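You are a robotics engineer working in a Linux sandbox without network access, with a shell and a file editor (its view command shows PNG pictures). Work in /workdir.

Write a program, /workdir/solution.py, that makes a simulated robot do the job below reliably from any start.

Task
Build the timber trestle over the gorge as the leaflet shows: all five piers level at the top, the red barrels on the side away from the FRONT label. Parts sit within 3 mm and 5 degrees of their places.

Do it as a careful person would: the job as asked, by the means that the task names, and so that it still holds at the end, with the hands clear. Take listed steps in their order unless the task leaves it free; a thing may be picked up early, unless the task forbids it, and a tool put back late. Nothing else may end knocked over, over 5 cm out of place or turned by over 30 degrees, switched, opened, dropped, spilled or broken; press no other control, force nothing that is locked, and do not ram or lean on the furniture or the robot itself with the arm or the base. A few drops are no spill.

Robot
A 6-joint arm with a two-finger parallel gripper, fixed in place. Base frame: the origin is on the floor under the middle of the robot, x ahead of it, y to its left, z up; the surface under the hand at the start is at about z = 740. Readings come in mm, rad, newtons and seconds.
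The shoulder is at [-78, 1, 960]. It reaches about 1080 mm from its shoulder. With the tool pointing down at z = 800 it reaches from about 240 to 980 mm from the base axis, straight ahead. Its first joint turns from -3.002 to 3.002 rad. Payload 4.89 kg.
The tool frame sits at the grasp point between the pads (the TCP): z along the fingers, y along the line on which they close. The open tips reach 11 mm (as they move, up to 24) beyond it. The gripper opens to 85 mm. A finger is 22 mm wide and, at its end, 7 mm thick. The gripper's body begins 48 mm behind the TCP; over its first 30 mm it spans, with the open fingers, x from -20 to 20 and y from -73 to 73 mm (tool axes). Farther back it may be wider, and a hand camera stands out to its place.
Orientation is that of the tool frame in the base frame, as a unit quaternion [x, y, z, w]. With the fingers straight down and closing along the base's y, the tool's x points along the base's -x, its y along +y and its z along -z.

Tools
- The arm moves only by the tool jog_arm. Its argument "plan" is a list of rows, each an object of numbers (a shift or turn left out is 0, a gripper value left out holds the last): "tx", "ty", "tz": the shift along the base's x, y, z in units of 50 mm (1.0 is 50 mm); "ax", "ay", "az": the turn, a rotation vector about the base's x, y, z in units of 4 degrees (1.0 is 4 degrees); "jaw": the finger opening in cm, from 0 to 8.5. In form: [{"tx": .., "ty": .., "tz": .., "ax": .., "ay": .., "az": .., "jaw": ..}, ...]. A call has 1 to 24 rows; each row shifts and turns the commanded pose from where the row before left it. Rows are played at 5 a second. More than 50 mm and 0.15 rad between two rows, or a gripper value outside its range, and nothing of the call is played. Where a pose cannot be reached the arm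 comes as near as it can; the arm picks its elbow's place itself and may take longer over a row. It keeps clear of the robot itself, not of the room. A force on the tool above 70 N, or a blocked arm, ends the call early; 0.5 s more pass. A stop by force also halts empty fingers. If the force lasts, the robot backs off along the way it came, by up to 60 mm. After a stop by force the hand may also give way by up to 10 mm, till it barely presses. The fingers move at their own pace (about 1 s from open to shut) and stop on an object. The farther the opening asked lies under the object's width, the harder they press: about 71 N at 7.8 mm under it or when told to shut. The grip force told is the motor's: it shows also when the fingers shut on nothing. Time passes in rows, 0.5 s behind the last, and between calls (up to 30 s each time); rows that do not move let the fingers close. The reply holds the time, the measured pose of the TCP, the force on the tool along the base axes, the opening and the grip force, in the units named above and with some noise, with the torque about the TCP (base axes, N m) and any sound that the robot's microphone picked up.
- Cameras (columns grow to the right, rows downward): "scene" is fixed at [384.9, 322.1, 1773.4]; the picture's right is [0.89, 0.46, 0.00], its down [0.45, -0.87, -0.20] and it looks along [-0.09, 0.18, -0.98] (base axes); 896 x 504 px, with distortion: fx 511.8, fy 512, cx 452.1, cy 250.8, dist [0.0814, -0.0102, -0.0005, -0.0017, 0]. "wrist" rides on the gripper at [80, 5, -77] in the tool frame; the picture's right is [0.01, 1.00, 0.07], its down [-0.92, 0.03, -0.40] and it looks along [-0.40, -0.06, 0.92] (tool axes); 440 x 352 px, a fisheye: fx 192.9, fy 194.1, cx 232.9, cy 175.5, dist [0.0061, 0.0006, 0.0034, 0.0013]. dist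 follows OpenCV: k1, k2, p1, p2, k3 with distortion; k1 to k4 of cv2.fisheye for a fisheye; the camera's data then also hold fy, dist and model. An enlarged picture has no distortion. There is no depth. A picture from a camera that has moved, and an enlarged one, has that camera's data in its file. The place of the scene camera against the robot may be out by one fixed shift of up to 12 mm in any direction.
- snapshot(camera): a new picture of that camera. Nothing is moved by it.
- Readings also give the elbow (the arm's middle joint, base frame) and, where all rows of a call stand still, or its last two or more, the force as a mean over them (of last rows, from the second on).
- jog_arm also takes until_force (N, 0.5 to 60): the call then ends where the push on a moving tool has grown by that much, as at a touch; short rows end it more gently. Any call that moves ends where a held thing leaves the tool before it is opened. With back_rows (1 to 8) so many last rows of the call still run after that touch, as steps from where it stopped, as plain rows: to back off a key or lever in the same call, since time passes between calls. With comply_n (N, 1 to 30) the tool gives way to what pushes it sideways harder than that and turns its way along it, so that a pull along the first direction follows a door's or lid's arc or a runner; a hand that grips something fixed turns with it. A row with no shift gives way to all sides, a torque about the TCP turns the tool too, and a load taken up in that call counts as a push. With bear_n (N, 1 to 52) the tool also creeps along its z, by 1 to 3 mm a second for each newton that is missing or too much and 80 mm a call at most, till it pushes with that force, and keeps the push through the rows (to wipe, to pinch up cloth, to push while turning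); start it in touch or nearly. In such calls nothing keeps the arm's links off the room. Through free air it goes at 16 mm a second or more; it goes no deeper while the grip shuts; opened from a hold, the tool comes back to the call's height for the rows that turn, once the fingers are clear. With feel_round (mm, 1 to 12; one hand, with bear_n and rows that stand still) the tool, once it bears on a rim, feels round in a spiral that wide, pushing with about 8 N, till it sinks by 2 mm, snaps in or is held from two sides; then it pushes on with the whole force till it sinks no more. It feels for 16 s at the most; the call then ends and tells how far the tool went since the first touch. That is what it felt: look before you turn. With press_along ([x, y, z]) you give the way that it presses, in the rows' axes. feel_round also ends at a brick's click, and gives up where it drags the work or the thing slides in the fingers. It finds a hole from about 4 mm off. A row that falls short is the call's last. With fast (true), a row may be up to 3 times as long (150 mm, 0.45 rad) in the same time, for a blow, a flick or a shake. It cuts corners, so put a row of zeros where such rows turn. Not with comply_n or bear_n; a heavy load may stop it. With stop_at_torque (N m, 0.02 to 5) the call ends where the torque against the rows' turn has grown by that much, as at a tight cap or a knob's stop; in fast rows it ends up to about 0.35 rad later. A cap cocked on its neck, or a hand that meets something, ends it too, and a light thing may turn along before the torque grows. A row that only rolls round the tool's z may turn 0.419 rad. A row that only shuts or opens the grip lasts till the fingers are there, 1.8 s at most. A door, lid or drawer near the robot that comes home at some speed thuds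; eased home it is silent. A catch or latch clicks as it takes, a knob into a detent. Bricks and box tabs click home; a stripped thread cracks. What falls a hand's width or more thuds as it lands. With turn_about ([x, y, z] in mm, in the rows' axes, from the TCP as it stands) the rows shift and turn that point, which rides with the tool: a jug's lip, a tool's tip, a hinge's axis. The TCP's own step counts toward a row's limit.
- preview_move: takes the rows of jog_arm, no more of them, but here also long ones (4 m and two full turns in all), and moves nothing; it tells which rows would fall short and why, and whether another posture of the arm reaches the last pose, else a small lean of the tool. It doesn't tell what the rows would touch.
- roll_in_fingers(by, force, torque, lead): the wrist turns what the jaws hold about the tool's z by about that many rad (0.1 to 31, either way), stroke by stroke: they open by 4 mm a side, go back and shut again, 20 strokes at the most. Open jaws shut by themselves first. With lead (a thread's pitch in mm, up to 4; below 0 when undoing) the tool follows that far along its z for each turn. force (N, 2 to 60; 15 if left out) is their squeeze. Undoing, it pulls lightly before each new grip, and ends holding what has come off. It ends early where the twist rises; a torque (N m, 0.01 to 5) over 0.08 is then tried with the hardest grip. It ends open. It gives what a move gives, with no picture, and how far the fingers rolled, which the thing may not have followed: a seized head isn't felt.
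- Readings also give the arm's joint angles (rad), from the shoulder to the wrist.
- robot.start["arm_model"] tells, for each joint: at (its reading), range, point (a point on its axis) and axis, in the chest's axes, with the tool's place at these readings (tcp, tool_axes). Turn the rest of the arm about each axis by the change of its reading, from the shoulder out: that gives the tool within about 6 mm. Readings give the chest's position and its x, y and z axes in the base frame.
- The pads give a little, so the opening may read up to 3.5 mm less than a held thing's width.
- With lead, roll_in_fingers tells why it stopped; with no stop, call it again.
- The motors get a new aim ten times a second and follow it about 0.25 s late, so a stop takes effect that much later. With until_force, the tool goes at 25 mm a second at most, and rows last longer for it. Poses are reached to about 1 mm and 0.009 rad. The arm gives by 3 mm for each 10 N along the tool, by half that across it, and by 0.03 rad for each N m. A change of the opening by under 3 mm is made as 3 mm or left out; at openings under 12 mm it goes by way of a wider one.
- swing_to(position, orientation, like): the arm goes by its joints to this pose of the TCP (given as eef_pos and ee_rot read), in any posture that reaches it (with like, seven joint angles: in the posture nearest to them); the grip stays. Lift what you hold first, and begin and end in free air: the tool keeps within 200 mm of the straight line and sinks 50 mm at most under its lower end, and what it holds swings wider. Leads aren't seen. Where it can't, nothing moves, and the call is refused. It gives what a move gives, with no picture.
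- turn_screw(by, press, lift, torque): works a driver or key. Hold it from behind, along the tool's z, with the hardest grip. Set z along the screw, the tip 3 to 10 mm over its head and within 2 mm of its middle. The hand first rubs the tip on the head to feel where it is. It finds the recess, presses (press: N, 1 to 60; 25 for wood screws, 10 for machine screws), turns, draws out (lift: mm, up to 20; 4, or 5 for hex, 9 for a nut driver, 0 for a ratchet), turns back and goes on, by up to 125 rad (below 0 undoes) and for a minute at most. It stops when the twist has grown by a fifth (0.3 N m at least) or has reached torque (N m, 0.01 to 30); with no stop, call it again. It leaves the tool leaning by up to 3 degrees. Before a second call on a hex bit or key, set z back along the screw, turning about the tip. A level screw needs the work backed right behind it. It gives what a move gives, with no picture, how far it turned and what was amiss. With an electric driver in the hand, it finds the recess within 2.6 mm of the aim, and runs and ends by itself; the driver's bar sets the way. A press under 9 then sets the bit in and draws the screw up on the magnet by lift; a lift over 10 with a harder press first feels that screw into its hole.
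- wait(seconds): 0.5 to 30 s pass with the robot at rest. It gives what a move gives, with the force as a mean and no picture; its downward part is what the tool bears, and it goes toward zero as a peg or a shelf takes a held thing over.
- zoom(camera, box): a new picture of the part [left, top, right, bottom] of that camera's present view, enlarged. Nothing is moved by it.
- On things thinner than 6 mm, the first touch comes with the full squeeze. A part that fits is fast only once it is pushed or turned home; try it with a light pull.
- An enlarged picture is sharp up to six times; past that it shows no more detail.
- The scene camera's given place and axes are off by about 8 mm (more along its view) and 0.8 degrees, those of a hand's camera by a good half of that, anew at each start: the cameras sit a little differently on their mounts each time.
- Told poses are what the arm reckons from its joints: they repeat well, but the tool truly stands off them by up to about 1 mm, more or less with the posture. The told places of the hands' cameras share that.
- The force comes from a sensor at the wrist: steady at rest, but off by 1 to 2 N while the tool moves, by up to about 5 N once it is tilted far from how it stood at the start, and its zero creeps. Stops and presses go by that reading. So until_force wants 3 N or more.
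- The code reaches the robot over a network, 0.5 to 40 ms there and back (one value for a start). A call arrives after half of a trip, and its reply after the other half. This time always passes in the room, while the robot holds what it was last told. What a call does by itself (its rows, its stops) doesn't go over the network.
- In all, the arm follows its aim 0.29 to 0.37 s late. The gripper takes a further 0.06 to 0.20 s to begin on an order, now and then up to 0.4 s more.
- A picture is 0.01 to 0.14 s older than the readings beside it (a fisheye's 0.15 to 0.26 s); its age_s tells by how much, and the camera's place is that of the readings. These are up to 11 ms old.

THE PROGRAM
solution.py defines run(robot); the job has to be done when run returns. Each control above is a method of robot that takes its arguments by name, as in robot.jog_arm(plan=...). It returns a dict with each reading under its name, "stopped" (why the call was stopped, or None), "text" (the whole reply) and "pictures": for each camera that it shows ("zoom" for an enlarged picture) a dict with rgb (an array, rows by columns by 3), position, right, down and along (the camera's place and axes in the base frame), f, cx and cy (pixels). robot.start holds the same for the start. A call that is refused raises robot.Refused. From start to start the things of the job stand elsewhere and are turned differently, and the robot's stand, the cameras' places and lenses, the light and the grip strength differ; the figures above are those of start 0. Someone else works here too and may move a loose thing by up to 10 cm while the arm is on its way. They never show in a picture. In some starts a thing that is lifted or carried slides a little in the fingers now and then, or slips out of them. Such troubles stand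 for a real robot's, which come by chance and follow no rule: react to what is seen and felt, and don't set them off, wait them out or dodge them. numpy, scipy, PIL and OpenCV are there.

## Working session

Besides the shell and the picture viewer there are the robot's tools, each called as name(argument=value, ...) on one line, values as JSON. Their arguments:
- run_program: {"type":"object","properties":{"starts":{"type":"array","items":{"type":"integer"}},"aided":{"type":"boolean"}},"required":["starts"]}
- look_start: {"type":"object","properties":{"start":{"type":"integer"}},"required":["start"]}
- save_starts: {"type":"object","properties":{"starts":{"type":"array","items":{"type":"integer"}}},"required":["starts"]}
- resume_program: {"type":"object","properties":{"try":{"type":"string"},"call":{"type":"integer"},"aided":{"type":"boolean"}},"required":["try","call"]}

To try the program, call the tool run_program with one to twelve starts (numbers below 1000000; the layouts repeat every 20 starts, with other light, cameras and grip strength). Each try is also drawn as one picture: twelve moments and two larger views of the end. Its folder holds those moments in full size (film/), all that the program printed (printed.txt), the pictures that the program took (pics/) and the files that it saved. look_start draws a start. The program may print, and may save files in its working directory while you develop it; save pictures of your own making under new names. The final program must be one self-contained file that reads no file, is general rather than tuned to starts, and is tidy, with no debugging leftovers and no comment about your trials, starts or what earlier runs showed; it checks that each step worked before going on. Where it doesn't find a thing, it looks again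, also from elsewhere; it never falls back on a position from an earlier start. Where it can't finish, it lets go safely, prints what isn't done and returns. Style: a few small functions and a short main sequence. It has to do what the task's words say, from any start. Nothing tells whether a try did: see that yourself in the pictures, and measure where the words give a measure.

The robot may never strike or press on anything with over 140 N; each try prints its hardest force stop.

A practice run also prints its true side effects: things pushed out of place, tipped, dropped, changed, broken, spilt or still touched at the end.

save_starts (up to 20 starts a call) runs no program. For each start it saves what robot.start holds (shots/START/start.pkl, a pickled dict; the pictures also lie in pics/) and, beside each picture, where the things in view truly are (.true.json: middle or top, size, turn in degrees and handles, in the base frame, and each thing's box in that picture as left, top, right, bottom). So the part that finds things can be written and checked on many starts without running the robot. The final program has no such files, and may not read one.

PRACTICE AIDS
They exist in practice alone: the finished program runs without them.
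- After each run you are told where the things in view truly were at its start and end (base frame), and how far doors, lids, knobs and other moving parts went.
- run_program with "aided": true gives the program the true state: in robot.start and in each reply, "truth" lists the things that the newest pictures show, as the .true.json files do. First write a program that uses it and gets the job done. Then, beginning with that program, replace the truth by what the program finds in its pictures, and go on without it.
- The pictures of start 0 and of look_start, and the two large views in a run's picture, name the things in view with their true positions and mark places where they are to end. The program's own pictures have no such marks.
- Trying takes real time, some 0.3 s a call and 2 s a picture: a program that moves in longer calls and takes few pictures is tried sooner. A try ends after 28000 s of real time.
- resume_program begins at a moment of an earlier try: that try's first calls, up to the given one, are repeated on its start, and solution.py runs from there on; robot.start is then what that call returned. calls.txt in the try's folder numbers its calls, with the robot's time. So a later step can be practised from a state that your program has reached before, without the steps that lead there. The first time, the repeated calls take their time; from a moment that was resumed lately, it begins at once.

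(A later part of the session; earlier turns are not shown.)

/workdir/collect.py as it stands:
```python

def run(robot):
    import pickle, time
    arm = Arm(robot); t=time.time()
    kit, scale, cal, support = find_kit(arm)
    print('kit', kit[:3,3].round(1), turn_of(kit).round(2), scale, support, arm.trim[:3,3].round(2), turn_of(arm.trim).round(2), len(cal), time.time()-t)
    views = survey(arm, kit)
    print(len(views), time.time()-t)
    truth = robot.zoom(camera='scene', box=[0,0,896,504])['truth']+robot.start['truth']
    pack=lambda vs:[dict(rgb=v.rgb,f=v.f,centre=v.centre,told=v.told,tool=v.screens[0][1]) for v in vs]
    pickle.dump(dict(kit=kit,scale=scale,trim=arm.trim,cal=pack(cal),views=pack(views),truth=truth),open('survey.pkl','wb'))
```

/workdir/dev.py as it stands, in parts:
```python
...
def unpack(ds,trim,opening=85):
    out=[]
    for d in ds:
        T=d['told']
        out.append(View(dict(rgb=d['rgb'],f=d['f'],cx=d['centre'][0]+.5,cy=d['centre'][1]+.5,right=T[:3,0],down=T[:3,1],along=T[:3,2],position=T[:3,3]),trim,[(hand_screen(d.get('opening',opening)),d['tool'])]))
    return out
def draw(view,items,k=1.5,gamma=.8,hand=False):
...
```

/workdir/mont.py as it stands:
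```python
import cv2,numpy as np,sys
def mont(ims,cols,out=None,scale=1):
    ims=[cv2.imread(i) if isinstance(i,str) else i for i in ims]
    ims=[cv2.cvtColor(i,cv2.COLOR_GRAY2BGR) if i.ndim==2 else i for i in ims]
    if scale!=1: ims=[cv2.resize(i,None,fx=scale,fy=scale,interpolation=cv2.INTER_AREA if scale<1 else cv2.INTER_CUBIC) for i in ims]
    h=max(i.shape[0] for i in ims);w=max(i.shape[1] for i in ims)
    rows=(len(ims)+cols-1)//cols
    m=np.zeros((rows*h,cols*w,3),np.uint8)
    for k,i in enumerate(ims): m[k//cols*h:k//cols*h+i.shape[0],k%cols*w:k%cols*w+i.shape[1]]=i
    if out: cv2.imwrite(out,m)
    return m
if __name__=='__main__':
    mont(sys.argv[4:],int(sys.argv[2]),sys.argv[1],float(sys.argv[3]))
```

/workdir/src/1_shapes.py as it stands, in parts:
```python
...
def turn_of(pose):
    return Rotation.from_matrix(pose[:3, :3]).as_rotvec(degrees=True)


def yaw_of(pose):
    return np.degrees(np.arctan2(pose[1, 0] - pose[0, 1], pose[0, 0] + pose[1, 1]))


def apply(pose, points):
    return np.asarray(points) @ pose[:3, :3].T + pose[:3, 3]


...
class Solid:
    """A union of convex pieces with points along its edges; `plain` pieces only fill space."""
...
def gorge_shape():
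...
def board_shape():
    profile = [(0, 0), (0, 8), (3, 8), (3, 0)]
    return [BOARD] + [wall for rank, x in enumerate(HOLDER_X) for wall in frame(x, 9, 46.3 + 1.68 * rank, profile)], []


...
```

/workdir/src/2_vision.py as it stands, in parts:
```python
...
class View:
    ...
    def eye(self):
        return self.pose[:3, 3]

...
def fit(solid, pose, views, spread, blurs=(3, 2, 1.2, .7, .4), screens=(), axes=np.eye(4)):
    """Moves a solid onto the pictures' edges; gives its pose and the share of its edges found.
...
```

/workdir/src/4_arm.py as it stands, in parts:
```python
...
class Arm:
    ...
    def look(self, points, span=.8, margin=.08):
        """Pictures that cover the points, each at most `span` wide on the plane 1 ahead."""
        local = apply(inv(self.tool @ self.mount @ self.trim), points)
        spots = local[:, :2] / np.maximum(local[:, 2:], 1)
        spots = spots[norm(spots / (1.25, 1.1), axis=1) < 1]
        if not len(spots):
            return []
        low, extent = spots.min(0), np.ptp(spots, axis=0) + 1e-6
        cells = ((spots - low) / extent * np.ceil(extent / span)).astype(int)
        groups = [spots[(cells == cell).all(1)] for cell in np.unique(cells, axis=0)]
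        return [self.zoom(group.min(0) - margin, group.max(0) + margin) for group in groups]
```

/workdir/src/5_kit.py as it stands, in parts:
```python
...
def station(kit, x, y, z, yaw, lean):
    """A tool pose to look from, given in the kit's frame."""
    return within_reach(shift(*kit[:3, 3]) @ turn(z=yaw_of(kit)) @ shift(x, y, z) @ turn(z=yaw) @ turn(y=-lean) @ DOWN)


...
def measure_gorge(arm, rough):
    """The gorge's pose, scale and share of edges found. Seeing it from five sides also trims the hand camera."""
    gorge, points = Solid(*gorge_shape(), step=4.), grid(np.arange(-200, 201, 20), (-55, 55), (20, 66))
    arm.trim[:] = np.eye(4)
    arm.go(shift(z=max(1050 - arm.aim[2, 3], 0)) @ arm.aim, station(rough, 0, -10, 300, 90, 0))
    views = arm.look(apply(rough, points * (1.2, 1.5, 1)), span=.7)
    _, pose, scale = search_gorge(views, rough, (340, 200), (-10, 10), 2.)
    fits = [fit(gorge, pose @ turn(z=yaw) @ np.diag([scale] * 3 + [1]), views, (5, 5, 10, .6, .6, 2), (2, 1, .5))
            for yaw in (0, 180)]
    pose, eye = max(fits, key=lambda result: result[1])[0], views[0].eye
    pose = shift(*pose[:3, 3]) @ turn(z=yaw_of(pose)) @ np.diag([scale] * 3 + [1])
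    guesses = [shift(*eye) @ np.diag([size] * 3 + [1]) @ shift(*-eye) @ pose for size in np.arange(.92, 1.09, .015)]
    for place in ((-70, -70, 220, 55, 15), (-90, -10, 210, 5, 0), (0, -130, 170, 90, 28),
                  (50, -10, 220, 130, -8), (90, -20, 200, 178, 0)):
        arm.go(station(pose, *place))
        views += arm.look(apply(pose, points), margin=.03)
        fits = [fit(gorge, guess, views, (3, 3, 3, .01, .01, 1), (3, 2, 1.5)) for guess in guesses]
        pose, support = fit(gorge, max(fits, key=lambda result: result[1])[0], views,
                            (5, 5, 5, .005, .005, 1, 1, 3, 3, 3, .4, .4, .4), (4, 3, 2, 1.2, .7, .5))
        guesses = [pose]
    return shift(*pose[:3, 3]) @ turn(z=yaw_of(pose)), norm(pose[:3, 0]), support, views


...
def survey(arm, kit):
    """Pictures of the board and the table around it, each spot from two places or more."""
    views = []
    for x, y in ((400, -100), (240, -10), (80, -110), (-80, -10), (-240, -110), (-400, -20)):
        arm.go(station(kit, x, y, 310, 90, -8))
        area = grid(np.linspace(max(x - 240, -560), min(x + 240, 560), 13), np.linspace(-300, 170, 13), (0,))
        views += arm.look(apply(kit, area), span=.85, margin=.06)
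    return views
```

View /workdir/v/a.png

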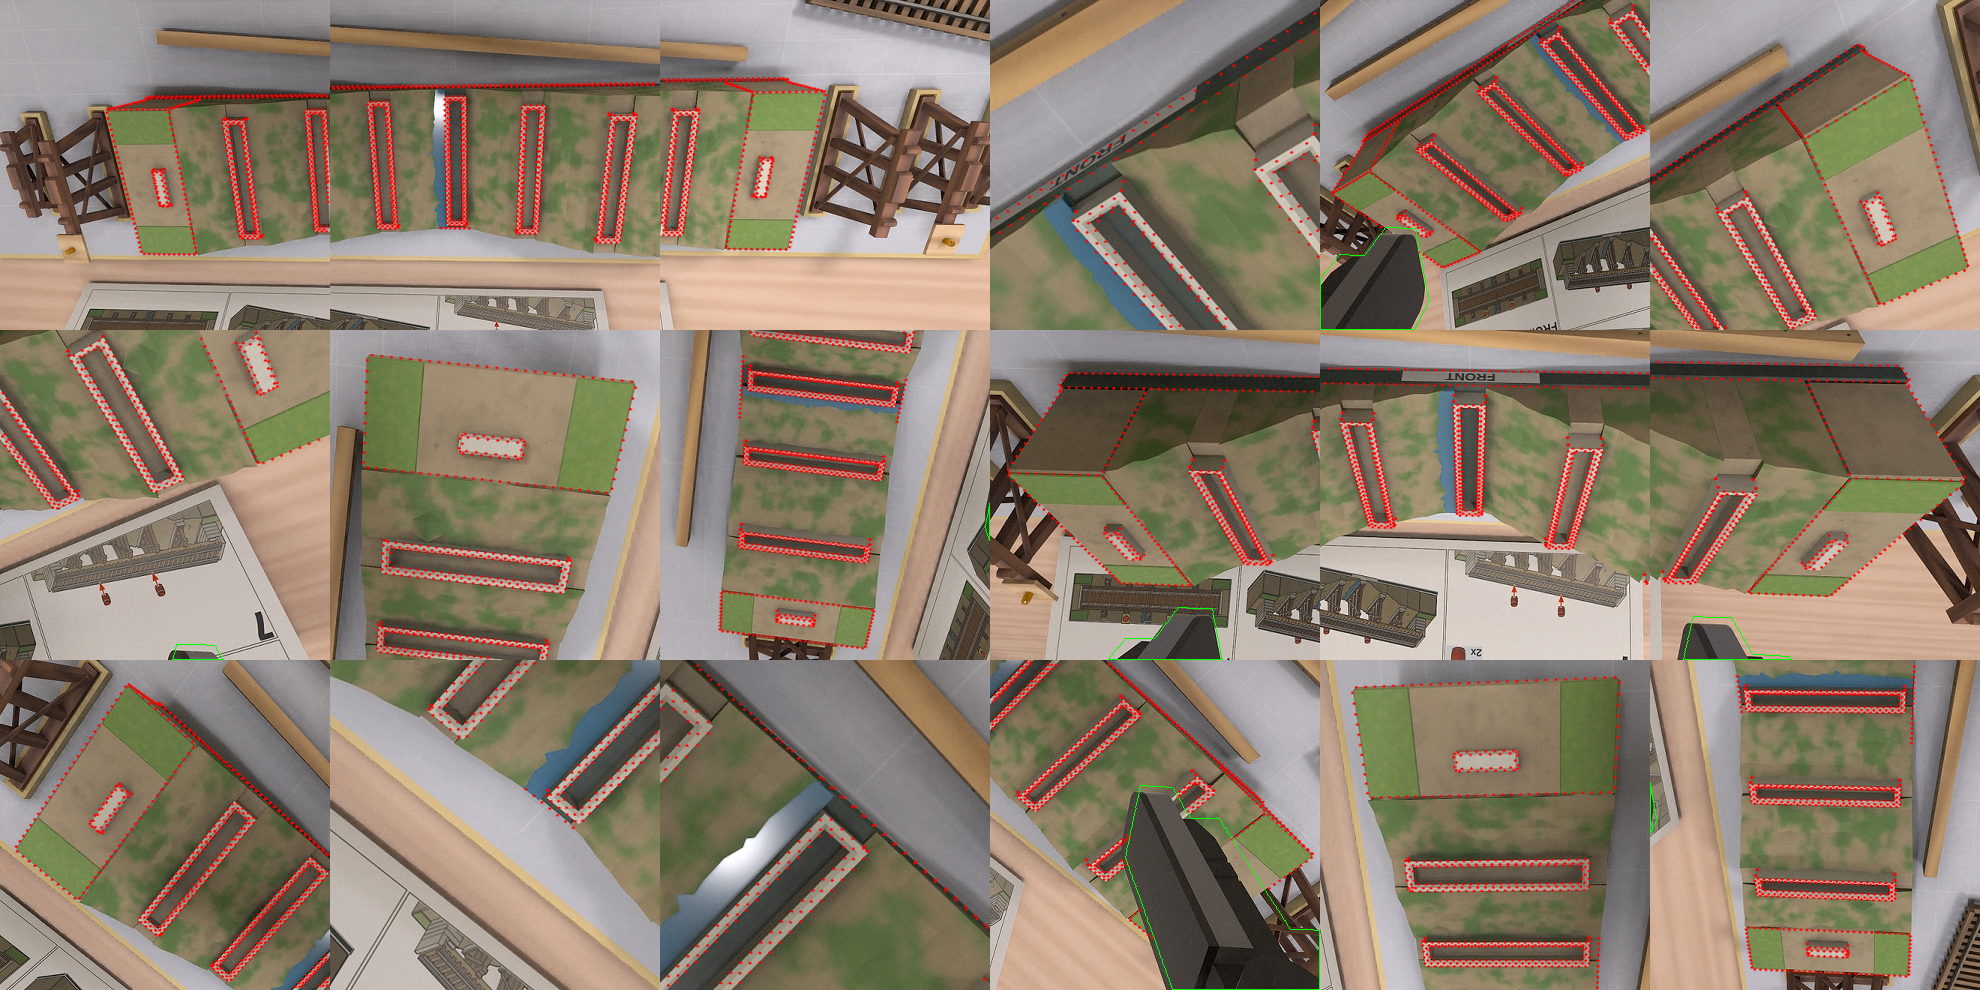

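```bash
cd /workdir && cat > t4.py <<'E'
from dev import *
D=pickle.load(open('runs/008_start0/survey.pkl','rb'))
trim=D['trim'].copy(); V=unpack(D['cal'],trim); S=unpack(D['views'],trim)
g=Solid(*gorge_shape(),step=4.)
P=D['kit']@np.diag([D['scale']]*3+[1])
for i in range(2):
    t=time.time()
    P,s=fit(g,P,V+S,(5, 5, 5, .005, .005, 1, 1, 3, 3, 3, .4, .4, .4), (3,2,1.2, .7, .5,.3))
    print(P[:3,3].round(2),round(yaw_of(P),3),norm(P[:3,0]).round(4),trim[:3,3].round(2),turn_of(trim).round(2),s,time.time()-t)
eyes=sorted({tuple(v.eye.round(-1)) for v in V+S})
for e in eyes:
    vs=[v for v in V+S if tuple(v.eye.round(-1))==e]
    Q,s=fit(g,P,vs,(3,3,3,.5,.5,.5),(1.2,.7,.4))
    print(apply(inv(D['kit']),np.array(e)).round(),len(vs),(Q-P)[:3,3].round(2),turn_of(Q@inv(P)).round(2),round(s,2))
b=Solid(*board_shape(),step=4.)
mont([draw(v,[(g,P),(b,P)],.75,hand=True) for v in S],6,'v/a.png')
E
python3 t4.py
```

```text
[195.68 669.63 747.4 ] 11.474 0.9496 [ 1.49 -2.13  3.36] [-0.23 -0.07  0.52] 0.66517940661408 0.7354404926300049
[195.68 669.63 747.4 ] 11.473 0.9496 [ 1.49 -2.13  3.36] [-0.23 -0.07  0.52] 0.6653107906720075 0.6861362457275391
[-402.  -90.  393.] 4 [-0.22  1.35  0.34] [ 0.2  -0.28  0.37] 0.53
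[-248. -183.  393.] 4 [ 0.2  -0.39 -0.59] [-0.03  0.02 -0.23] 0.68
[-172.  -15.  283.] 2 [-0.05 -0.06  0.36] [0.13 0.1  0.04] 0.77
[-128. -147.  273.] 4 [-0.09 -0.09 -0.07] [0.12 0.02 0.03] 0.74
[-85. -84. 393.] 4 [0.13 0.12 0.38] [ 0.01 -0.02  0.08] 0.69
[-16. -98. 373.] 3 [ 0.07  0.74 -0.66] [ 0.12 -0.11  0.  ] 0.65
[  -3. -234.  193.] 3 [-0.22  0.57 -0.04] [ 0.18  0.09 -0.03] 0.72
[ 92. -70. 303.] 4 [-0.12  0.17 -0.47] [0.15 0.07 0.02] 0.74
[  80. -179.  393.] 4 [ 0.31 -0.36  0.55] [-0.1   0.07  0.  ] 0.66
[173. -25. 273.] 2 [-0.02 -0.07 -0.07] [-0.06  0.   -0.03] 0.75
[233. -78. 393.] 4 [ 0.12 -0.18  0.63] [ 0.14  0.17 -0.04] 0.73
[ 362. -197.  393.] 4 [-1.77 -0.21 -1.2 ] [ 0.   -0.06  0.14] 0.61
```

View /workdir/v/a.png

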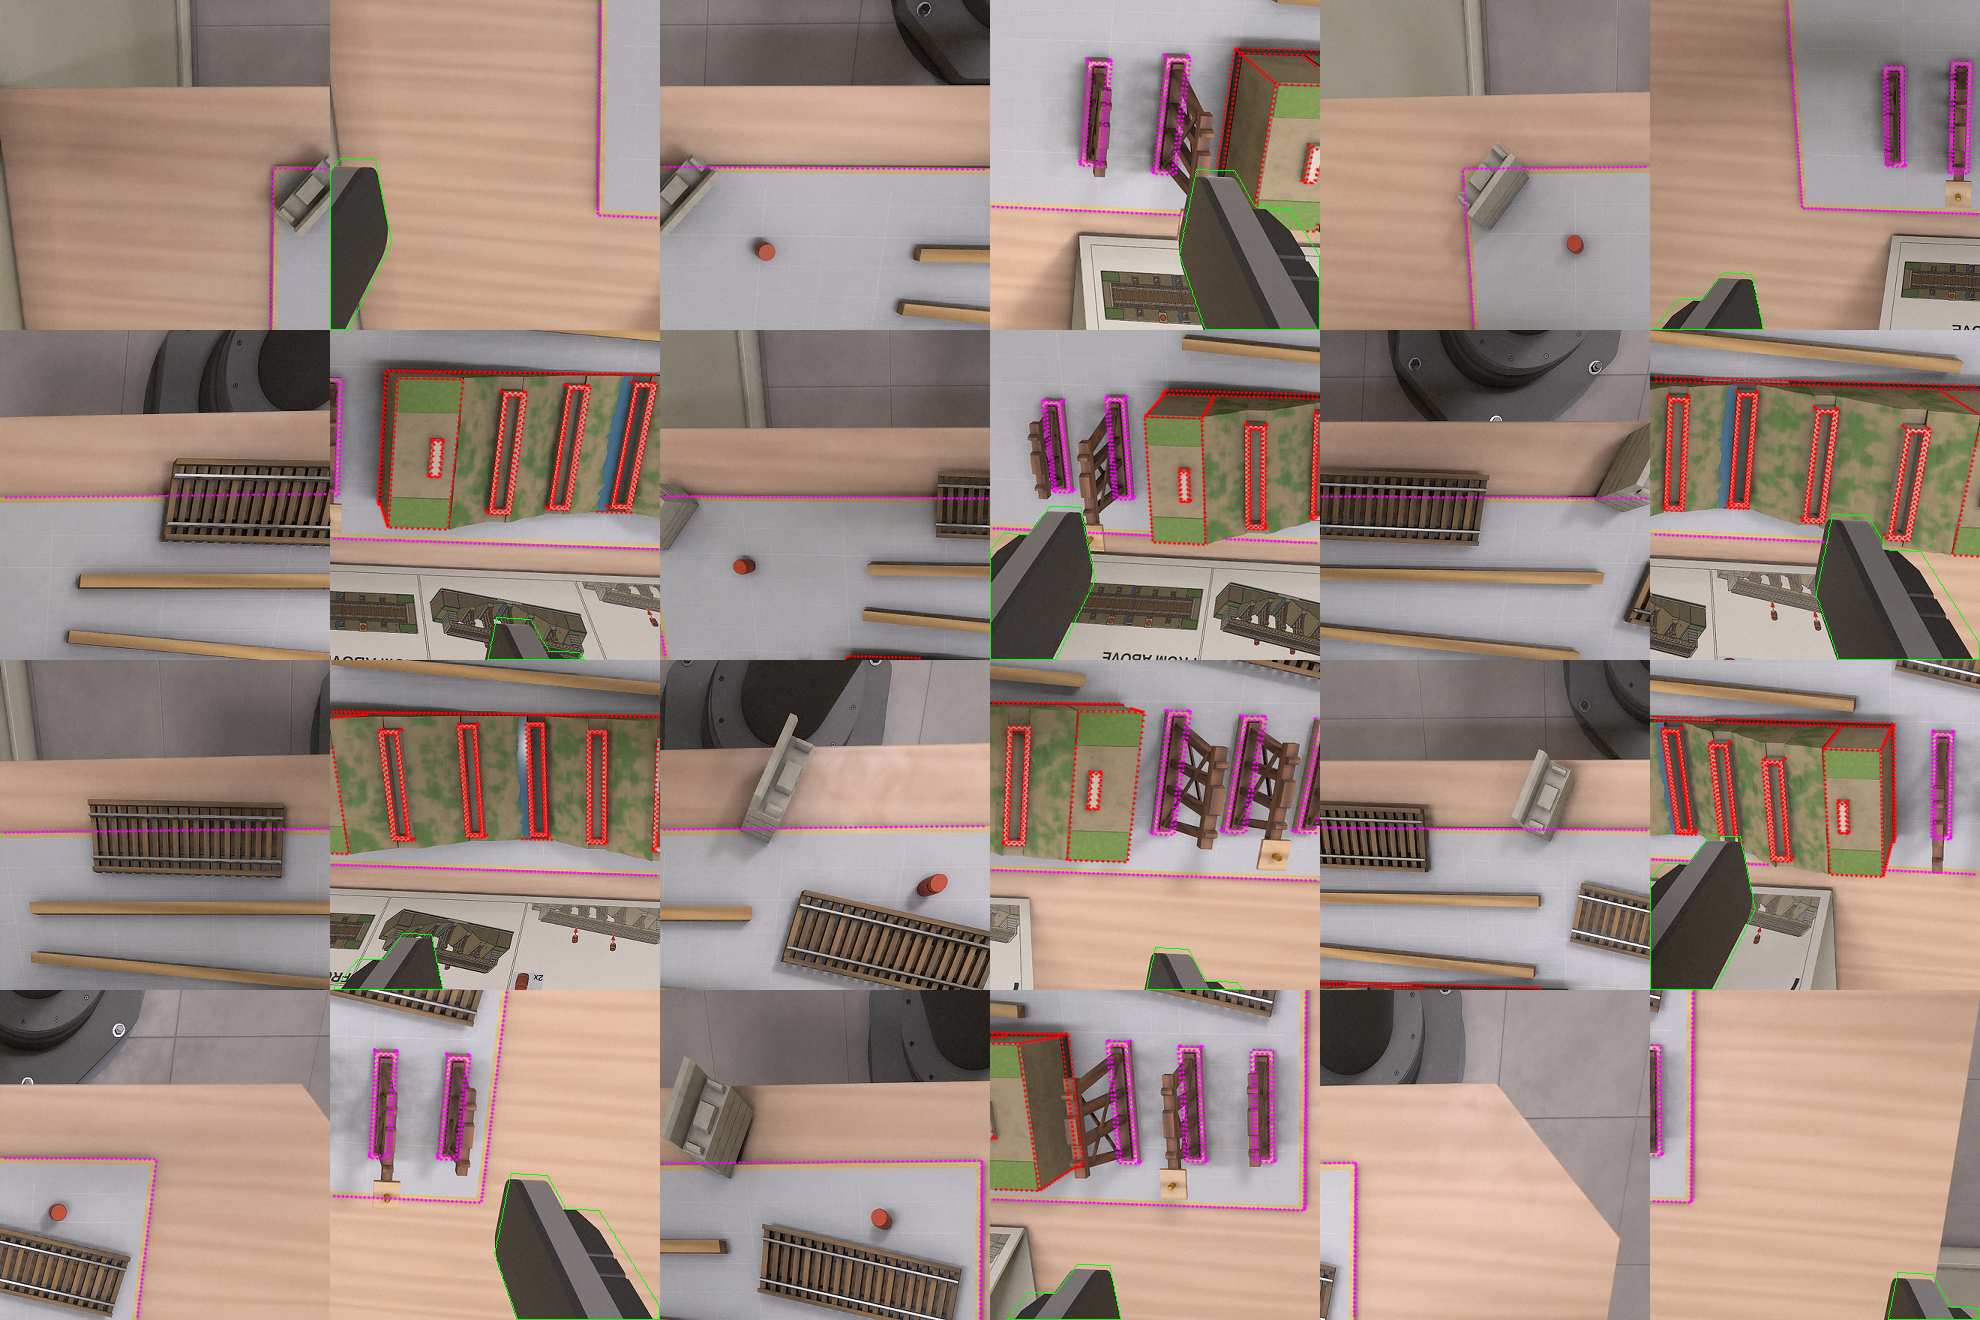

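```bash
cd /workdir && python3 - <<'E'
s=open('src/5_kit.py').read()
s=s.replace('''    for place in ((-70, -70, 220, 55, 15), (-90, -10, 210, 5, 0), (0, -130, 170, 90, 28),
                  (50, -10, 220, 130, -8), (90, -20, 200, 178, 0)):''','''    for place in ((-70, -70, 220, 55, 15), (-70, -10, 210, 5, 0), (-210, 0, 220, 90, -15), (0, -130, 170, 90, 28),
                  (210, -10, 220, 90, -5), (70, -20, 200, 178, 0)):''')
s=s.replace("from five sides","from all sides")
s=s.replace("station(kit, x, y, 310, 90, -8)","station(kit, x, y, 310, 90, -8 - y / 10)")
open('src/5_kit.py','w').write(s)
s=open('src/4_arm.py').read()
s=s.replace("group.max(0) + margin) for group in groups]","group.max(0) + margin)\n                for group in groups if len(group) > .04 * len(spots)]")
open('src/4_arm.py','w').write(s)
E
cat src/[1-9]*.py collect.py > solution.py
```

```text
(no output)
```

run_program(starts=[1,2,3,4,5,6,7,8,9,10], aided=true)

```text
start 1: the program ran to its end; ended at 50 s after 57 calls; force stops 0; side effects: none; picture: runs/009_start1/film.png
truly, at the start (base frame, mm): shortest timber pier middle [650.0, 634.0, 763.0], turned 170.0 degrees; medium timber pier middle [60.0, 748.0, 778.0], turned -10.0 degrees; tallest timber pier middle [117.0, 731.0, 787.0], turned 170.0 degrees; tall timber pier middle [593.0, 651.0, 784.0], turned -10.0 degrees; short timber pier middle [0.0, 752.0, 769.0], turned 170.0 degrees; stone abutment middle [-53.0, 845.0, 745.0], turned 162.0 degrees; long stringer middle [136.0, 494.0, 739.0], turned 167.0 degrees; track deck middle [33.0, 644.0, 748.0], turned 155.0 degrees; red water barrel middle [17.0, 571.0, 751.0], turned 105.0 degrees; stone abutment middle [613.0, 428.0, 765.0], turned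 -109.0 degrees; long stringer middle [325.0, 553.0, 747.0], turned -11.0 degrees; track deck middle [623.0, 541.0, 748.0], turned 18.0 degrees; red water barrel middle [604.0, 483.0, 751.0], turned 147.0 degrees
truly, at the end (base frame, mm): shortest timber pier middle [650.0, 634.0, 763.0], turned 170.0 degrees; medium timber pier middle [60.0, 748.0, 778.0], turned -10.0 degrees; tallest timber pier middle [117.0, 731.0, 787.0], turned 170.0 degrees; tall timber pier middle [593.0, 651.0, 784.0], turned -10.0 degrees; short timber pier middle [0.0, 752.0, 769.0], turned 170.0 degrees; stone abutment middle [-53.0, 845.0, 745.0], turned 162.0 degrees; long stringer middle [136.0, 494.0, 739.0], turned 167.0 degrees; track deck middle [33.0, 644.0, 748.0], turned 155.0 degrees; red water barrel middle [17.0, 571.0, 751.0], turned 105.0 degrees; stone abutment middle [613.0, 428.0, 765.0], turned -109.0 degrees; long stringer middle [325.0, 553.0, 747.0], turned -11.0 degrees; track deck middle [623.0, 541.0, 748.0], turned 18.0 degrees; red water barrel middle [604.0, 483.0, 751.0], turned 147.0 degrees
spot 0 0.5320412
gorge support 0.7145013248160494
kit [354.  687.3 740.6] [  0.     0.   -10.26] 0.9862424373599621 0.7145013248160494 [0.71 2.3  7.6 ] [-0.52  0.19  0.56] 18 51.03011727333069
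24 66.50647449493408

start 2: the program ran to its end; ended at 49 s after 57 calls; force stops 0; side effects: none; picture: runs/009_start2/film.png
truly, at the start (base frame, mm): shortest timber pier middle [683.0, 524.0, 768.0], turned 166.0 degrees; medium timber pier middle [118.0, 671.0, 783.0], turned -14.0 degrees; tallest timber pier middle [172.0, 651.0, 791.0], turned 166.0 degrees; tall timber pier middle [629.0, 544.0, 788.0], turned -14.0 degrees; short timber pier middle [61.0, 679.0, 774.0], turned 166.0 degrees; stone abutment middle [63.0, 470.0, 770.0], turned -169.0 degrees; long stringer middle [258.0, 425.0, 753.0], turned 174.0 degrees; track deck middle [98.0, 558.0, 754.0], turned 149.0 degrees; red water barrel middle [51.0, 515.0, 756.0], turned -97.0 degrees; stone abutment middle [607.0, 312.0, 767.0], turned 19.0 degrees; long stringer middle [354.0, 459.0, 753.0], turned 164.0 degrees; track deck middle [661.0, 423.0, 754.0], turned 156.0 degrees; red water barrel middle [712.0, 496.0, 756.0], turned 92.0 degrees
truly, at the end (base frame, mm): shortest timber pier middle [683.0, 524.0, 768.0], turned 166.0 degrees; medium timber pier middle [118.0, 671.0, 783.0], turned -14.0 degrees; tallest timber pier middle [172.0, 651.0, 791.0], turned 166.0 degrees; tall timber pier middle [629.0, 544.0, 788.0], turned -14.0 degrees; short timber pier middle [61.0, 679.0, 774.0], turned 166.0 degrees; stone abutment middle [63.0, 470.0, 770.0], turned -169.0 degrees; long stringer middle [258.0, 425.0, 753.0], turned 174.0 degrees; track deck middle [98.0, 558.0, 754.0], turned 149.0 degrees; red water barrel middle [51.0, 515.0, 756.0], turned -97.0 degrees; stone abutment middle [607.0, 312.0, 767.0], turned 19.0 degrees; long stringer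 middle [354.0, 459.0, 753.0], turned 164.0 degrees; track deck middle [661.0, 423.0, 754.0], turned 156.0 degrees; red water barrel middle [712.0, 496.0, 756.0], turned 92.0 degrees
spot 0 0.56162935
gorge support 0.6651496154974125
kit [400.6 594.2 746.5] [  0.     0.   -13.85] 0.9578506024937006 0.6651496154974125 [-1.61 -1.39  4.18] [-0.07  0.22  0.77] 18 43.93032503128052
24 59.36719036102295

start 3: the program ran to its end; ended at 48 s after 57 calls; force stops 0; side effects: none; picture: runs/009_start3/film.png
truly, at the start (base frame, mm): shortest timber pier middle [537.0, 728.0, 765.0], turned -178.0 degrees; medium timber pier middle [-63.0, 714.0, 780.0], turned 2.0 degrees; tallest timber pier middle [-4.0, 709.0, 789.0], turned -178.0 degrees; tall timber pier middle [478.0, 732.0, 786.0], turned 2.0 degrees; short timber pier middle [-122.0, 705.0, 771.0], turned -178.0 degrees; stone abutment middle [200.0, 535.0, 767.0], turned 71.0 degrees; long stringer middle [236.0, 604.0, 749.0], turned -175.0 degrees; track deck middle [-163.0, 536.0, 748.0], turned 76.0 degrees; red water barrel middle [-78.0, 546.0, 753.0], turned 125.0 degrees; stone abutment middle [416.0, 530.0, 767.0], turned 66.0 degrees; long stringer middle [242.0, 572.0, 749.0], turned -178.0 degrees; track deck middle [616.0, 679.0, 750.0], turned 57.0 degrees; red water barrel middle [500.0, 643.0, 753.0], turned -70.0 degrees
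truly, at the end (base frame, mm): shortest timber pier middle [537.0, 728.0, 765.0], turned -178.0 degrees; medium timber pier middle [-63.0, 714.0, 780.0], turned 2.0 degrees; tallest timber pier middle [-4.0, 709.0, 789.0], turned -178.0 degrees; tall timber pier middle [478.0, 732.0, 786.0], turned 2.0 degrees; short timber pier middle [-122.0, 705.0, 771.0], turned -178.0 degrees; stone abutment middle [200.0, 535.0, 767.0], turned 71.0 degrees; long stringer middle [236.0, 604.0, 749.0], turned -175.0 degrees; track deck middle [-163.0, 536.0, 748.0], turned 76.0 degrees; red water barrel middle [-78.0, 546.0, 753.0], turned 125.0 degrees; stone abutment middle [416.0, 530.0, 767.0], turned 66.0 degrees; long stringer middle [242.0, 572.0, 749.0], turned -178.0 degrees; track deck middle [616.0, 679.0, 750.0], turned 57.0 degrees; red water barrel middle [500.0, 643.0, 753.0], turned -70.0 degrees
spot 0 0.54566574
gorge support 0.6915401304232509
kit [237.1 717.4 742.9] [0.   0.   1.93] 0.9822210419352851 0.6915401304232509 [ 0.08 -0.76  1.01] [-0.17  0.54  0.3 ] 18 40.838486194610596
24 58.44983267784119

start 4: the program ran to its end; ended at 47 s after 56 calls; force stops 0; side effects: none; picture: runs/009_start4/film.png
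truly, at the start (base frame, mm): shortest timber pier middle [666.0, 599.0, 775.0], turned 173.0 degrees; medium timber pier middle [93.0, 677.0, 789.0], turned -7.0 degrees; tallest timber pier middle [149.0, 663.0, 798.0], turned 173.0 degrees; tall timber pier middle [610.0, 611.0, 795.0], turned -7.0 degrees; short timber pier middle [36.0, 677.0, 781.0], turned 173.0 degrees; stone abutment middle [44.0, 477.0, 777.0], turned -94.0 degrees; long stringer middle [458.0, 538.0, 760.0], turned 0.0 degrees; track deck middle [97.0, 559.0, 761.0], turned -27.0 degrees; red water barrel middle [46.0, 501.0, 763.0], turned -104.0 degrees; stone abutment middle [765.0, 497.0, 774.0], turned -135.0 degrees; long stringer middle [573.0, 394.0, 758.0], turned 2.0 degrees; track deck middle [769.0, 580.0, 759.0], turned 0.0 degrees; red water barrel middle [651.0, 461.0, 763.0], turned -134.0 degrees
truly, at the end (base frame, mm): shortest timber pier middle [666.0, 599.0, 775.0], turned 173.0 degrees; medium timber pier middle [93.0, 677.0, 789.0], turned -7.0 degrees; tallest timber pier middle [149.0, 663.0, 798.0], turned 173.0 degrees; tall timber pier middle [610.0, 611.0, 795.0], turned -7.0 degrees; short timber pier middle [36.0, 677.0, 781.0], turned 173.0 degrees; stone abutment middle [44.0, 477.0, 777.0], turned -94.0 degrees; long stringer middle [458.0, 538.0, 760.0], turned 0.0 degrees; track deck middle [97.0, 559.0, 761.0], turned -27.0 degrees; red water barrel middle [46.0, 501.0, 763.0], turned -104.0 degrees; stone abutment middle [765.0, 497.0, 774.0], turned -135.0 degrees; long stringer middle [573.0, 394.0, 758.0], turned 2.0 degrees; track deck middle [769.0, 580.0, 759.0], turned 0.0 degrees; red water barrel middle [651.0, 461.0, 763.0], turned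 -134.0 degrees
spot 0 0.565279
gorge support 0.6813029669060338
kit [378.6 634.7 753.9] [ 0.    0.   -7.07] 0.9480045878032607 0.6813029669060338 [ 2.56 -0.62 -1.08] [-0.14 -0.24 -0.18] 17 40.89213299751282
24 56.25037336349487

start 5: the program ran to its end; ended at 49 s after 57 calls; force stops 0; side effects: none; picture: runs/009_start5/film.png
truly, at the start (base frame, mm): shortest timber pier middle [668.0, 482.0, 777.0], turned 172.0 degrees; medium timber pier middle [87.0, 573.0, 791.0], turned -8.0 degrees; tallest timber pier middle [143.0, 558.0, 800.0], turned 172.0 degrees; tall timber pier middle [612.0, 496.0, 797.0], turned -8.0 degrees; short timber pier middle [29.0, 575.0, 783.0], turned 172.0 degrees; stone abutment middle [-16.0, 412.0, 779.0], turned -43.0 degrees; long stringer middle [596.0, 268.0, 752.0], turned -7.0 degrees; track deck middle [82.0, 471.0, 762.0], turned 172.0 degrees; red water barrel middle [36.0, 423.0, 765.0], turned -32.0 degrees; stone abutment middle [768.0, 373.0, 770.0], turned 178.0 degrees; long stringer middle [352.0, 379.0, 761.0], turned -7.0 degrees; track deck middle [627.0, 377.0, 762.0], turned 171.0 degrees; red water barrel middle [671.0, 321.0, 765.0], turned 117.0 degrees
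truly, at the end (base frame, mm): shortest timber pier middle [668.0, 482.0, 777.0], turned 172.0 degrees; medium timber pier middle [87.0, 573.0, 791.0], turned -8.0 degrees; tallest timber pier middle [143.0, 558.0, 800.0], turned 172.0 degrees; tall timber pier middle [612.0, 496.0, 797.0], turned -8.0 degrees; short timber pier middle [29.0, 575.0, 783.0], turned 172.0 degrees; stone abutment middle [-16.0, 412.0, 779.0], turned -43.0 degrees; long stringer middle [596.0, 268.0, 752.0], turned -7.0 degrees; track deck middle [82.0, 471.0, 762.0], turned 172.0 degrees; red water barrel middle [36.0, 423.0, 765.0], turned -32.0 degrees; stone abutment middle [768.0, 373.0, 770.0], turned 178.0 degrees; long stringer middle [352.0, 379.0, 761.0], turned -7.0 degrees; track deck middle [627.0, 377.0, 762.0], turned 171.0 degrees; red water barrel middle [671.0, 321.0, 765.0], turned 117.0 degrees
spot 0 0.5114408
gorge support 0.6858157458727024
kit [378.  524.  755.1] [ 0.    0.   -8.19] 0.9644264755250762 0.6858157458727024 [-4.13 -3.22  2.32] [ 0.34  0.   -0.04] 18 48.18028998374939
24 65.93756771087646

start 6: the program ran to its end; ended at 51 s after 57 calls; force stops 0; side effects: none; picture: runs/009_start6/film.png
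truly, at the start (base frame, mm): shortest timber pier middle [392.0, 883.0, 772.0], turned -165.0 degrees; medium timber pier middle [-185.0, 736.0, 787.0], turned 15.0 degrees; tallest timber pier middle [-127.0, 744.0, 796.0], turned -165.0 degrees; tall timber pier middle [334.0, 873.0, 792.0], turned 15.0 degrees; short timber pier middle [-240.0, 714.0, 778.0], turned -165.0 degrees; stone abutment middle [-282.0, 674.0, 765.0], turned 8.0 degrees; long stringer middle [164.0, 624.0, 756.0], turned -162.0 degrees; track deck middle [-161.0, 632.0, 757.0], turned -159.0 degrees; red water barrel middle [-148.0, 584.0, 760.0], turned 106.0 degrees; stone abutment middle [417.0, 780.0, 774.0], turned 118.0 degrees; long stringer middle [185.0, 692.0, 756.0], turned -172.0 degrees; track deck middle [541.0, 755.0, 753.0], turned -62.0 degrees; red water barrel middle [467.0, 724.0, 760.0], turned 18.0 degrees; trestle kit board middle [119.0, 749.0, 750.0], turned 15.0 degrees; plaster gorge middle [104.0, 806.0, 786.0], turned 15.0 degrees
truly, at the end (base frame, mm): shortest timber pier middle [392.0, 883.0, 772.0], turned -165.0 degrees; medium timber pier middle [-185.0, 736.0, 787.0], turned 15.0 degrees; tallest timber pier middle [-127.0, 744.0, 796.0], turned -165.0 degrees; tall timber pier middle [334.0, 873.0, 792.0], turned 15.0 degrees; short timber pier middle [-240.0, 714.0, 778.0], turned -165.0 degrees; stone abutment middle [-282.0, 674.0, 765.0], turned 8.0 degrees; long stringer middle [164.0, 624.0, 756.0], turned -162.0 degrees; track deck middle [-161.0, 632.0, 757.0], turned -159.0 degrees; red water barrel middle [-148.0, 584.0, 760.0], turned 106.0 degrees; stone abutment middle [417.0, 780.0, 774.0], turned 118.0 degrees; long stringer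 middle [185.0, 692.0, 756.0], turned -172.0 degrees; track deck middle [541.0, 755.0, 753.0], turned -62.0 degrees; red water barrel middle [467.0, 724.0, 760.0], turned 18.0 degrees
spot 0 0.54758203
gorge support 0.6962698522671213
kit [104.4 806.2 751.1] [ 0.   0.  14.9] 0.9761040312145223 0.6962698522671213 [4.23 3.18 0.4 ] [ 0.04  0.23 -0.49] 18 51.599510192871094
24 66.72904586791992

start 7: the program ran to its end; ended at 47 s after 56 calls; force stops 0; side effects: none; picture: runs/009_start7/film.png
truly, at the start (base frame, mm): shortest timber pier middle [780.0, 580.0, 779.0], turned 167.0 degrees; medium timber pier middle [229.0, 711.0, 792.0], turned -13.0 degrees; tallest timber pier middle [282.0, 693.0, 801.0], turned 167.0 degrees; tall timber pier middle [727.0, 598.0, 798.0], turned -13.0 degrees; short timber pier middle [173.0, 717.0, 784.0], turned 167.0 degrees; stone abutment middle [190.0, 493.0, 778.0], turned 127.0 degrees; long stringer middle [495.0, 549.0, 764.0], turned -14.0 degrees; track deck middle [206.0, 605.0, 764.0], turned 153.0 degrees; red water barrel middle [160.0, 556.0, 767.0], turned 169.0 degrees; stone abutment middle [620.0, 440.0, 780.0], turned 65.0 degrees; long stringer middle [469.0, 504.0, 764.0], turned 174.0 degrees; track deck middle [853.0, 610.0, 764.0], turned -105.0 degrees; red water barrel middle [758.0, 406.0, 767.0], turned 161.0 degrees; trestle kit board middle [491.0, 588.0, 757.0], turned -13.0 degrees
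truly, at the end (base frame, mm): shortest timber pier middle [780.0, 580.0, 779.0], turned 167.0 degrees; medium timber pier middle [229.0, 711.0, 792.0], turned -13.0 degrees; tallest timber pier middle [282.0, 693.0, 801.0], turned 167.0 degrees; tall timber pier middle [727.0, 598.0, 798.0], turned -13.0 degrees; short timber pier middle [173.0, 717.0, 784.0], turned 167.0 degrees; stone abutment middle [190.0, 493.0, 778.0], turned 127.0 degrees; long stringer middle [495.0, 549.0, 764.0], turned -14.0 degrees; track deck middle [206.0, 605.0, 764.0], turned 153.0 degrees; red water barrel middle [160.0, 556.0, 767.0], turned 169.0 degrees; stone abutment middle [620.0, 440.0, 780.0], turned 65.0 degrees; long stringer middle [469.0, 504.0, 764.0], turned 174.0 degrees; track deck middle [853.0, 610.0, 764.0], turned -105.0 degrees; red water barrel middle [758.0, 406.0, 767.0], turned 161.0 degrees
spot 0 0.5561779
gorge support 0.7158026448900301
kit [503.5 642.4 757.2] [  0.     0.   -12.73] 0.9271243051611966 0.7158026448900301 [ 5.76 -1.27 -2.87] [0.04 0.07 0.25] 17 52.93642854690552
24 67.2183907032013

start 8: the program ran to its end; ended at 50 s after 57 calls; force stops 0; side effects: none; picture: runs/009_start8/film.png
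truly, at the start (base frame, mm): shortest timber pier middle [592.0, 608.0, 773.0], turned 173.0 degrees; medium timber pier middle [11.0, 683.0, 787.0], turned -7.0 degrees; tallest timber pier middle [67.0, 670.0, 796.0], turned 173.0 degrees; tall timber pier middle [535.0, 620.0, 793.0], turned -7.0 degrees; short timber pier middle [-47.0, 683.0, 779.0], turned 173.0 degrees; stone abutment middle [58.0, 507.0, 775.0], turned -44.0 degrees; long stringer middle [270.0, 553.0, 757.0], turned 168.0 degrees; track deck middle [-94.0, 760.0, 750.0], turned 85.0 degrees; red water barrel middle [-28.0, 541.0, 761.0], turned 63.0 degrees; stone abutment middle [655.0, 449.0, 775.0], turned -52.0 degrees; long stringer middle [295.0, 485.0, 757.0], turned -18.0 degrees; track deck middle [677.0, 599.0, 758.0], turned -121.0 degrees; red water barrel middle [587.0, 488.0, 761.0], turned -177.0 degrees
truly, at the end (base frame, mm): shortest timber pier middle [592.0, 608.0, 773.0], turned 173.0 degrees; medium timber pier middle [11.0, 683.0, 787.0], turned -7.0 degrees; tallest timber pier middle [67.0, 670.0, 796.0], turned 173.0 degrees; tall timber pier middle [535.0, 620.0, 793.0], turned -7.0 degrees; short timber pier middle [-47.0, 683.0, 779.0], turned 173.0 degrees; stone abutment middle [58.0, 507.0, 775.0], turned -44.0 degrees; long stringer middle [270.0, 553.0, 757.0], turned 168.0 degrees; track deck middle [-94.0, 760.0, 750.0], turned 85.0 degrees; red water barrel middle [-28.0, 541.0, 761.0], turned 63.0 degrees; stone abutment middle [655.0, 449.0, 775.0], turned -52.0 degrees; long stringer middle [295.0, 485.0, 757.0], turned -18.0 degrees; track deck middle [677.0, 599.0, 758.0], turned -121.0 degrees; red water barrel middle [587.0, 488.0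, 761.0], turned -177.0 degrees
spot 0 0.564671
gorge support 0.7289820925774108
kit [300.1 642.1 751.4] [ 0.   0.  -6.6] 0.9611136605328781 0.7289820925774108 [3.32 2.61 4.66] [-0.09 -0.07  0.18] 18 55.40489101409912
24 70.5042335987091

start 9: the program ran to its end; ended at 50 s after 56 calls; force stops 0; side effects: none; picture: runs/009_start9/film.png
truly, at the start (base frame, mm): shortest timber pier middle [471.0, 613.0, 769.0], turned -175.0 degrees; medium timber pier middle [-95.0, 570.0, 782.0], turned 5.0 degrees; tallest timber pier middle [-39.0, 568.0, 791.0], turned -175.0 degrees; tall timber pier middle [414.0, 614.0, 788.0], turned 5.0 degrees; short timber pier middle [-150.0, 558.0, 774.0], turned -175.0 degrees; stone abutment middle [-138.0, 338.0, 767.0], turned -177.0 degrees; long stringer middle [195.0, 484.0, 754.0], turned 3.0 degrees; track deck middle [-81.0, 465.0, 754.0], turned -169.0 degrees; red water barrel middle [-128.0, 405.0, 757.0], turned 129.0 degrees; stone abutment middle [506.0, 398.0, 767.0], turned 135.0 degrees; long stringer middle [162.0, 392.0, 754.0], turned 4.0 degrees; track deck middle [479.0, 520.0, 754.0], turned -179.0 degrees; red water barrel middle [502.0, 467.0, 757.0], turned 1.0 degrees
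truly, at the end (base frame, mm): shortest timber pier middle [471.0, 613.0, 769.0], turned -175.0 degrees; medium timber pier middle [-95.0, 570.0, 782.0], turned 5.0 degrees; tallest timber pier middle [-39.0, 568.0, 791.0], turned -175.0 degrees; tall timber pier middle [414.0, 614.0, 788.0], turned 5.0 degrees; short timber pier middle [-150.0, 558.0, 774.0], turned -175.0 degrees; stone abutment middle [-138.0, 338.0, 767.0], turned -177.0 degrees; long stringer middle [195.0, 484.0, 754.0], turned 3.0 degrees; track deck middle [-81.0, 465.0, 754.0], turned -169.0 degrees; red water barrel middle [-128.0, 405.0, 757.0], turned 129.0 degrees; stone abutment middle [506.0, 398.0, 767.0], turned 135.0 degrees; long stringer middle [162.0, 392.0, 754.0], turned 4.0 degrees; track deck middle [479.0, 520.0, 754.0], turned -179.0 degrees; red water barrel middle [502.0, 467.0, 757.0], turned 1.0 degrees
spot 0 0.50216466
gorge support 0.7023880365351953
kit [187.5 588.1 748.1] [0.  0.  5.1] 0.9292086544702074 0.7023880365351953 [-3.66  3.05 -6.65] [-0.17 -0.19 -0.04] 17 53.30856919288635
24 69.94912815093994

start 10: the program ran to its end; ended at 49 s after 57 calls; force stops 0; side effects: none; picture: runs/009_start10/film.png
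truly, at the start (base frame, mm): shortest timber pier middle [458.0, 789.0, 773.0], turned -174.0 degrees; medium timber pier middle [-136.0, 732.0, 787.0], turned 6.0 degrees; tallest timber pier middle [-77.0, 732.0, 796.0], turned -174.0 degrees; tall timber pier middle [399.0, 789.0, 793.0], turned 6.0 degrees; short timber pier middle [-193.0, 719.0, 779.0], turned -174.0 degrees; stone abutment middle [-45.0, 601.0, 775.0], turned -76.0 degrees; long stringer middle [164.0, 655.0, 757.0], turned 6.0 degrees; track deck middle [-187.0, 567.0, 758.0], turned 96.0 degrees; red water barrel middle [-130.0, 563.0, 760.0], turned -152.0 degrees; stone abutment middle [565.0, 638.0, 775.0], turned -88.0 degrees; long stringer middle [203.0, 601.0, 757.0], turned -6.0 degrees; track deck middle [478.0, 688.0, 758.0], turned -156.0 degrees; red water barrel middle [475.0, 606.0, 760.0], turned -51.0 degrees; plaster gorge middle [162.0, 757.0, 787.0], turned 6.0 degrees; trestle kit board middle [168.0, 699.0, 751.0], turned 6.0 degrees
truly, at the end (base frame, mm): shortest timber pier middle [458.0, 789.0, 773.0], turned -174.0 degrees; medium timber pier middle [-136.0, 732.0, 787.0], turned 6.0 degrees; tallest timber pier middle [-77.0, 732.0, 796.0], turned -174.0 degrees; tall timber pier middle [399.0, 789.0, 793.0], turned 6.0 degrees; short timber pier middle [-193.0, 719.0, 779.0], turned -174.0 degrees; stone abutment middle [-45.0, 601.0, 775.0], turned -76.0 degrees; long stringer middle [164.0, 655.0, 757.0], turned 6.0 degrees; track deck middle [-187.0, 567.0, 758.0], turned 96.0 degrees; red water barrel middle [-130.0, 563.0, 760.0], turned -152.0 degrees; stone abutment middle [565.0, 638.0, 775.0], turned -88.0 degrees; long stringer middle [203.0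, 601.0, 757.0], turned -6.0 degrees; track deck middle [478.0, 688.0, 758.0], turned -156.0 degrees; red water barrel middle [475.0, 606.0, 760.0], turned -51.0 degrees
spot 0 0.570955
gorge support 0.669340773154105
kit [161.3 756.6 751.2] [0.   0.   6.27] 0.9776261133174923 0.669340773154105 [-0.01  3.64 -5.49] [-0.22  0.29  0.24] 18 51.60819435119629
24 69.36224293708801
```

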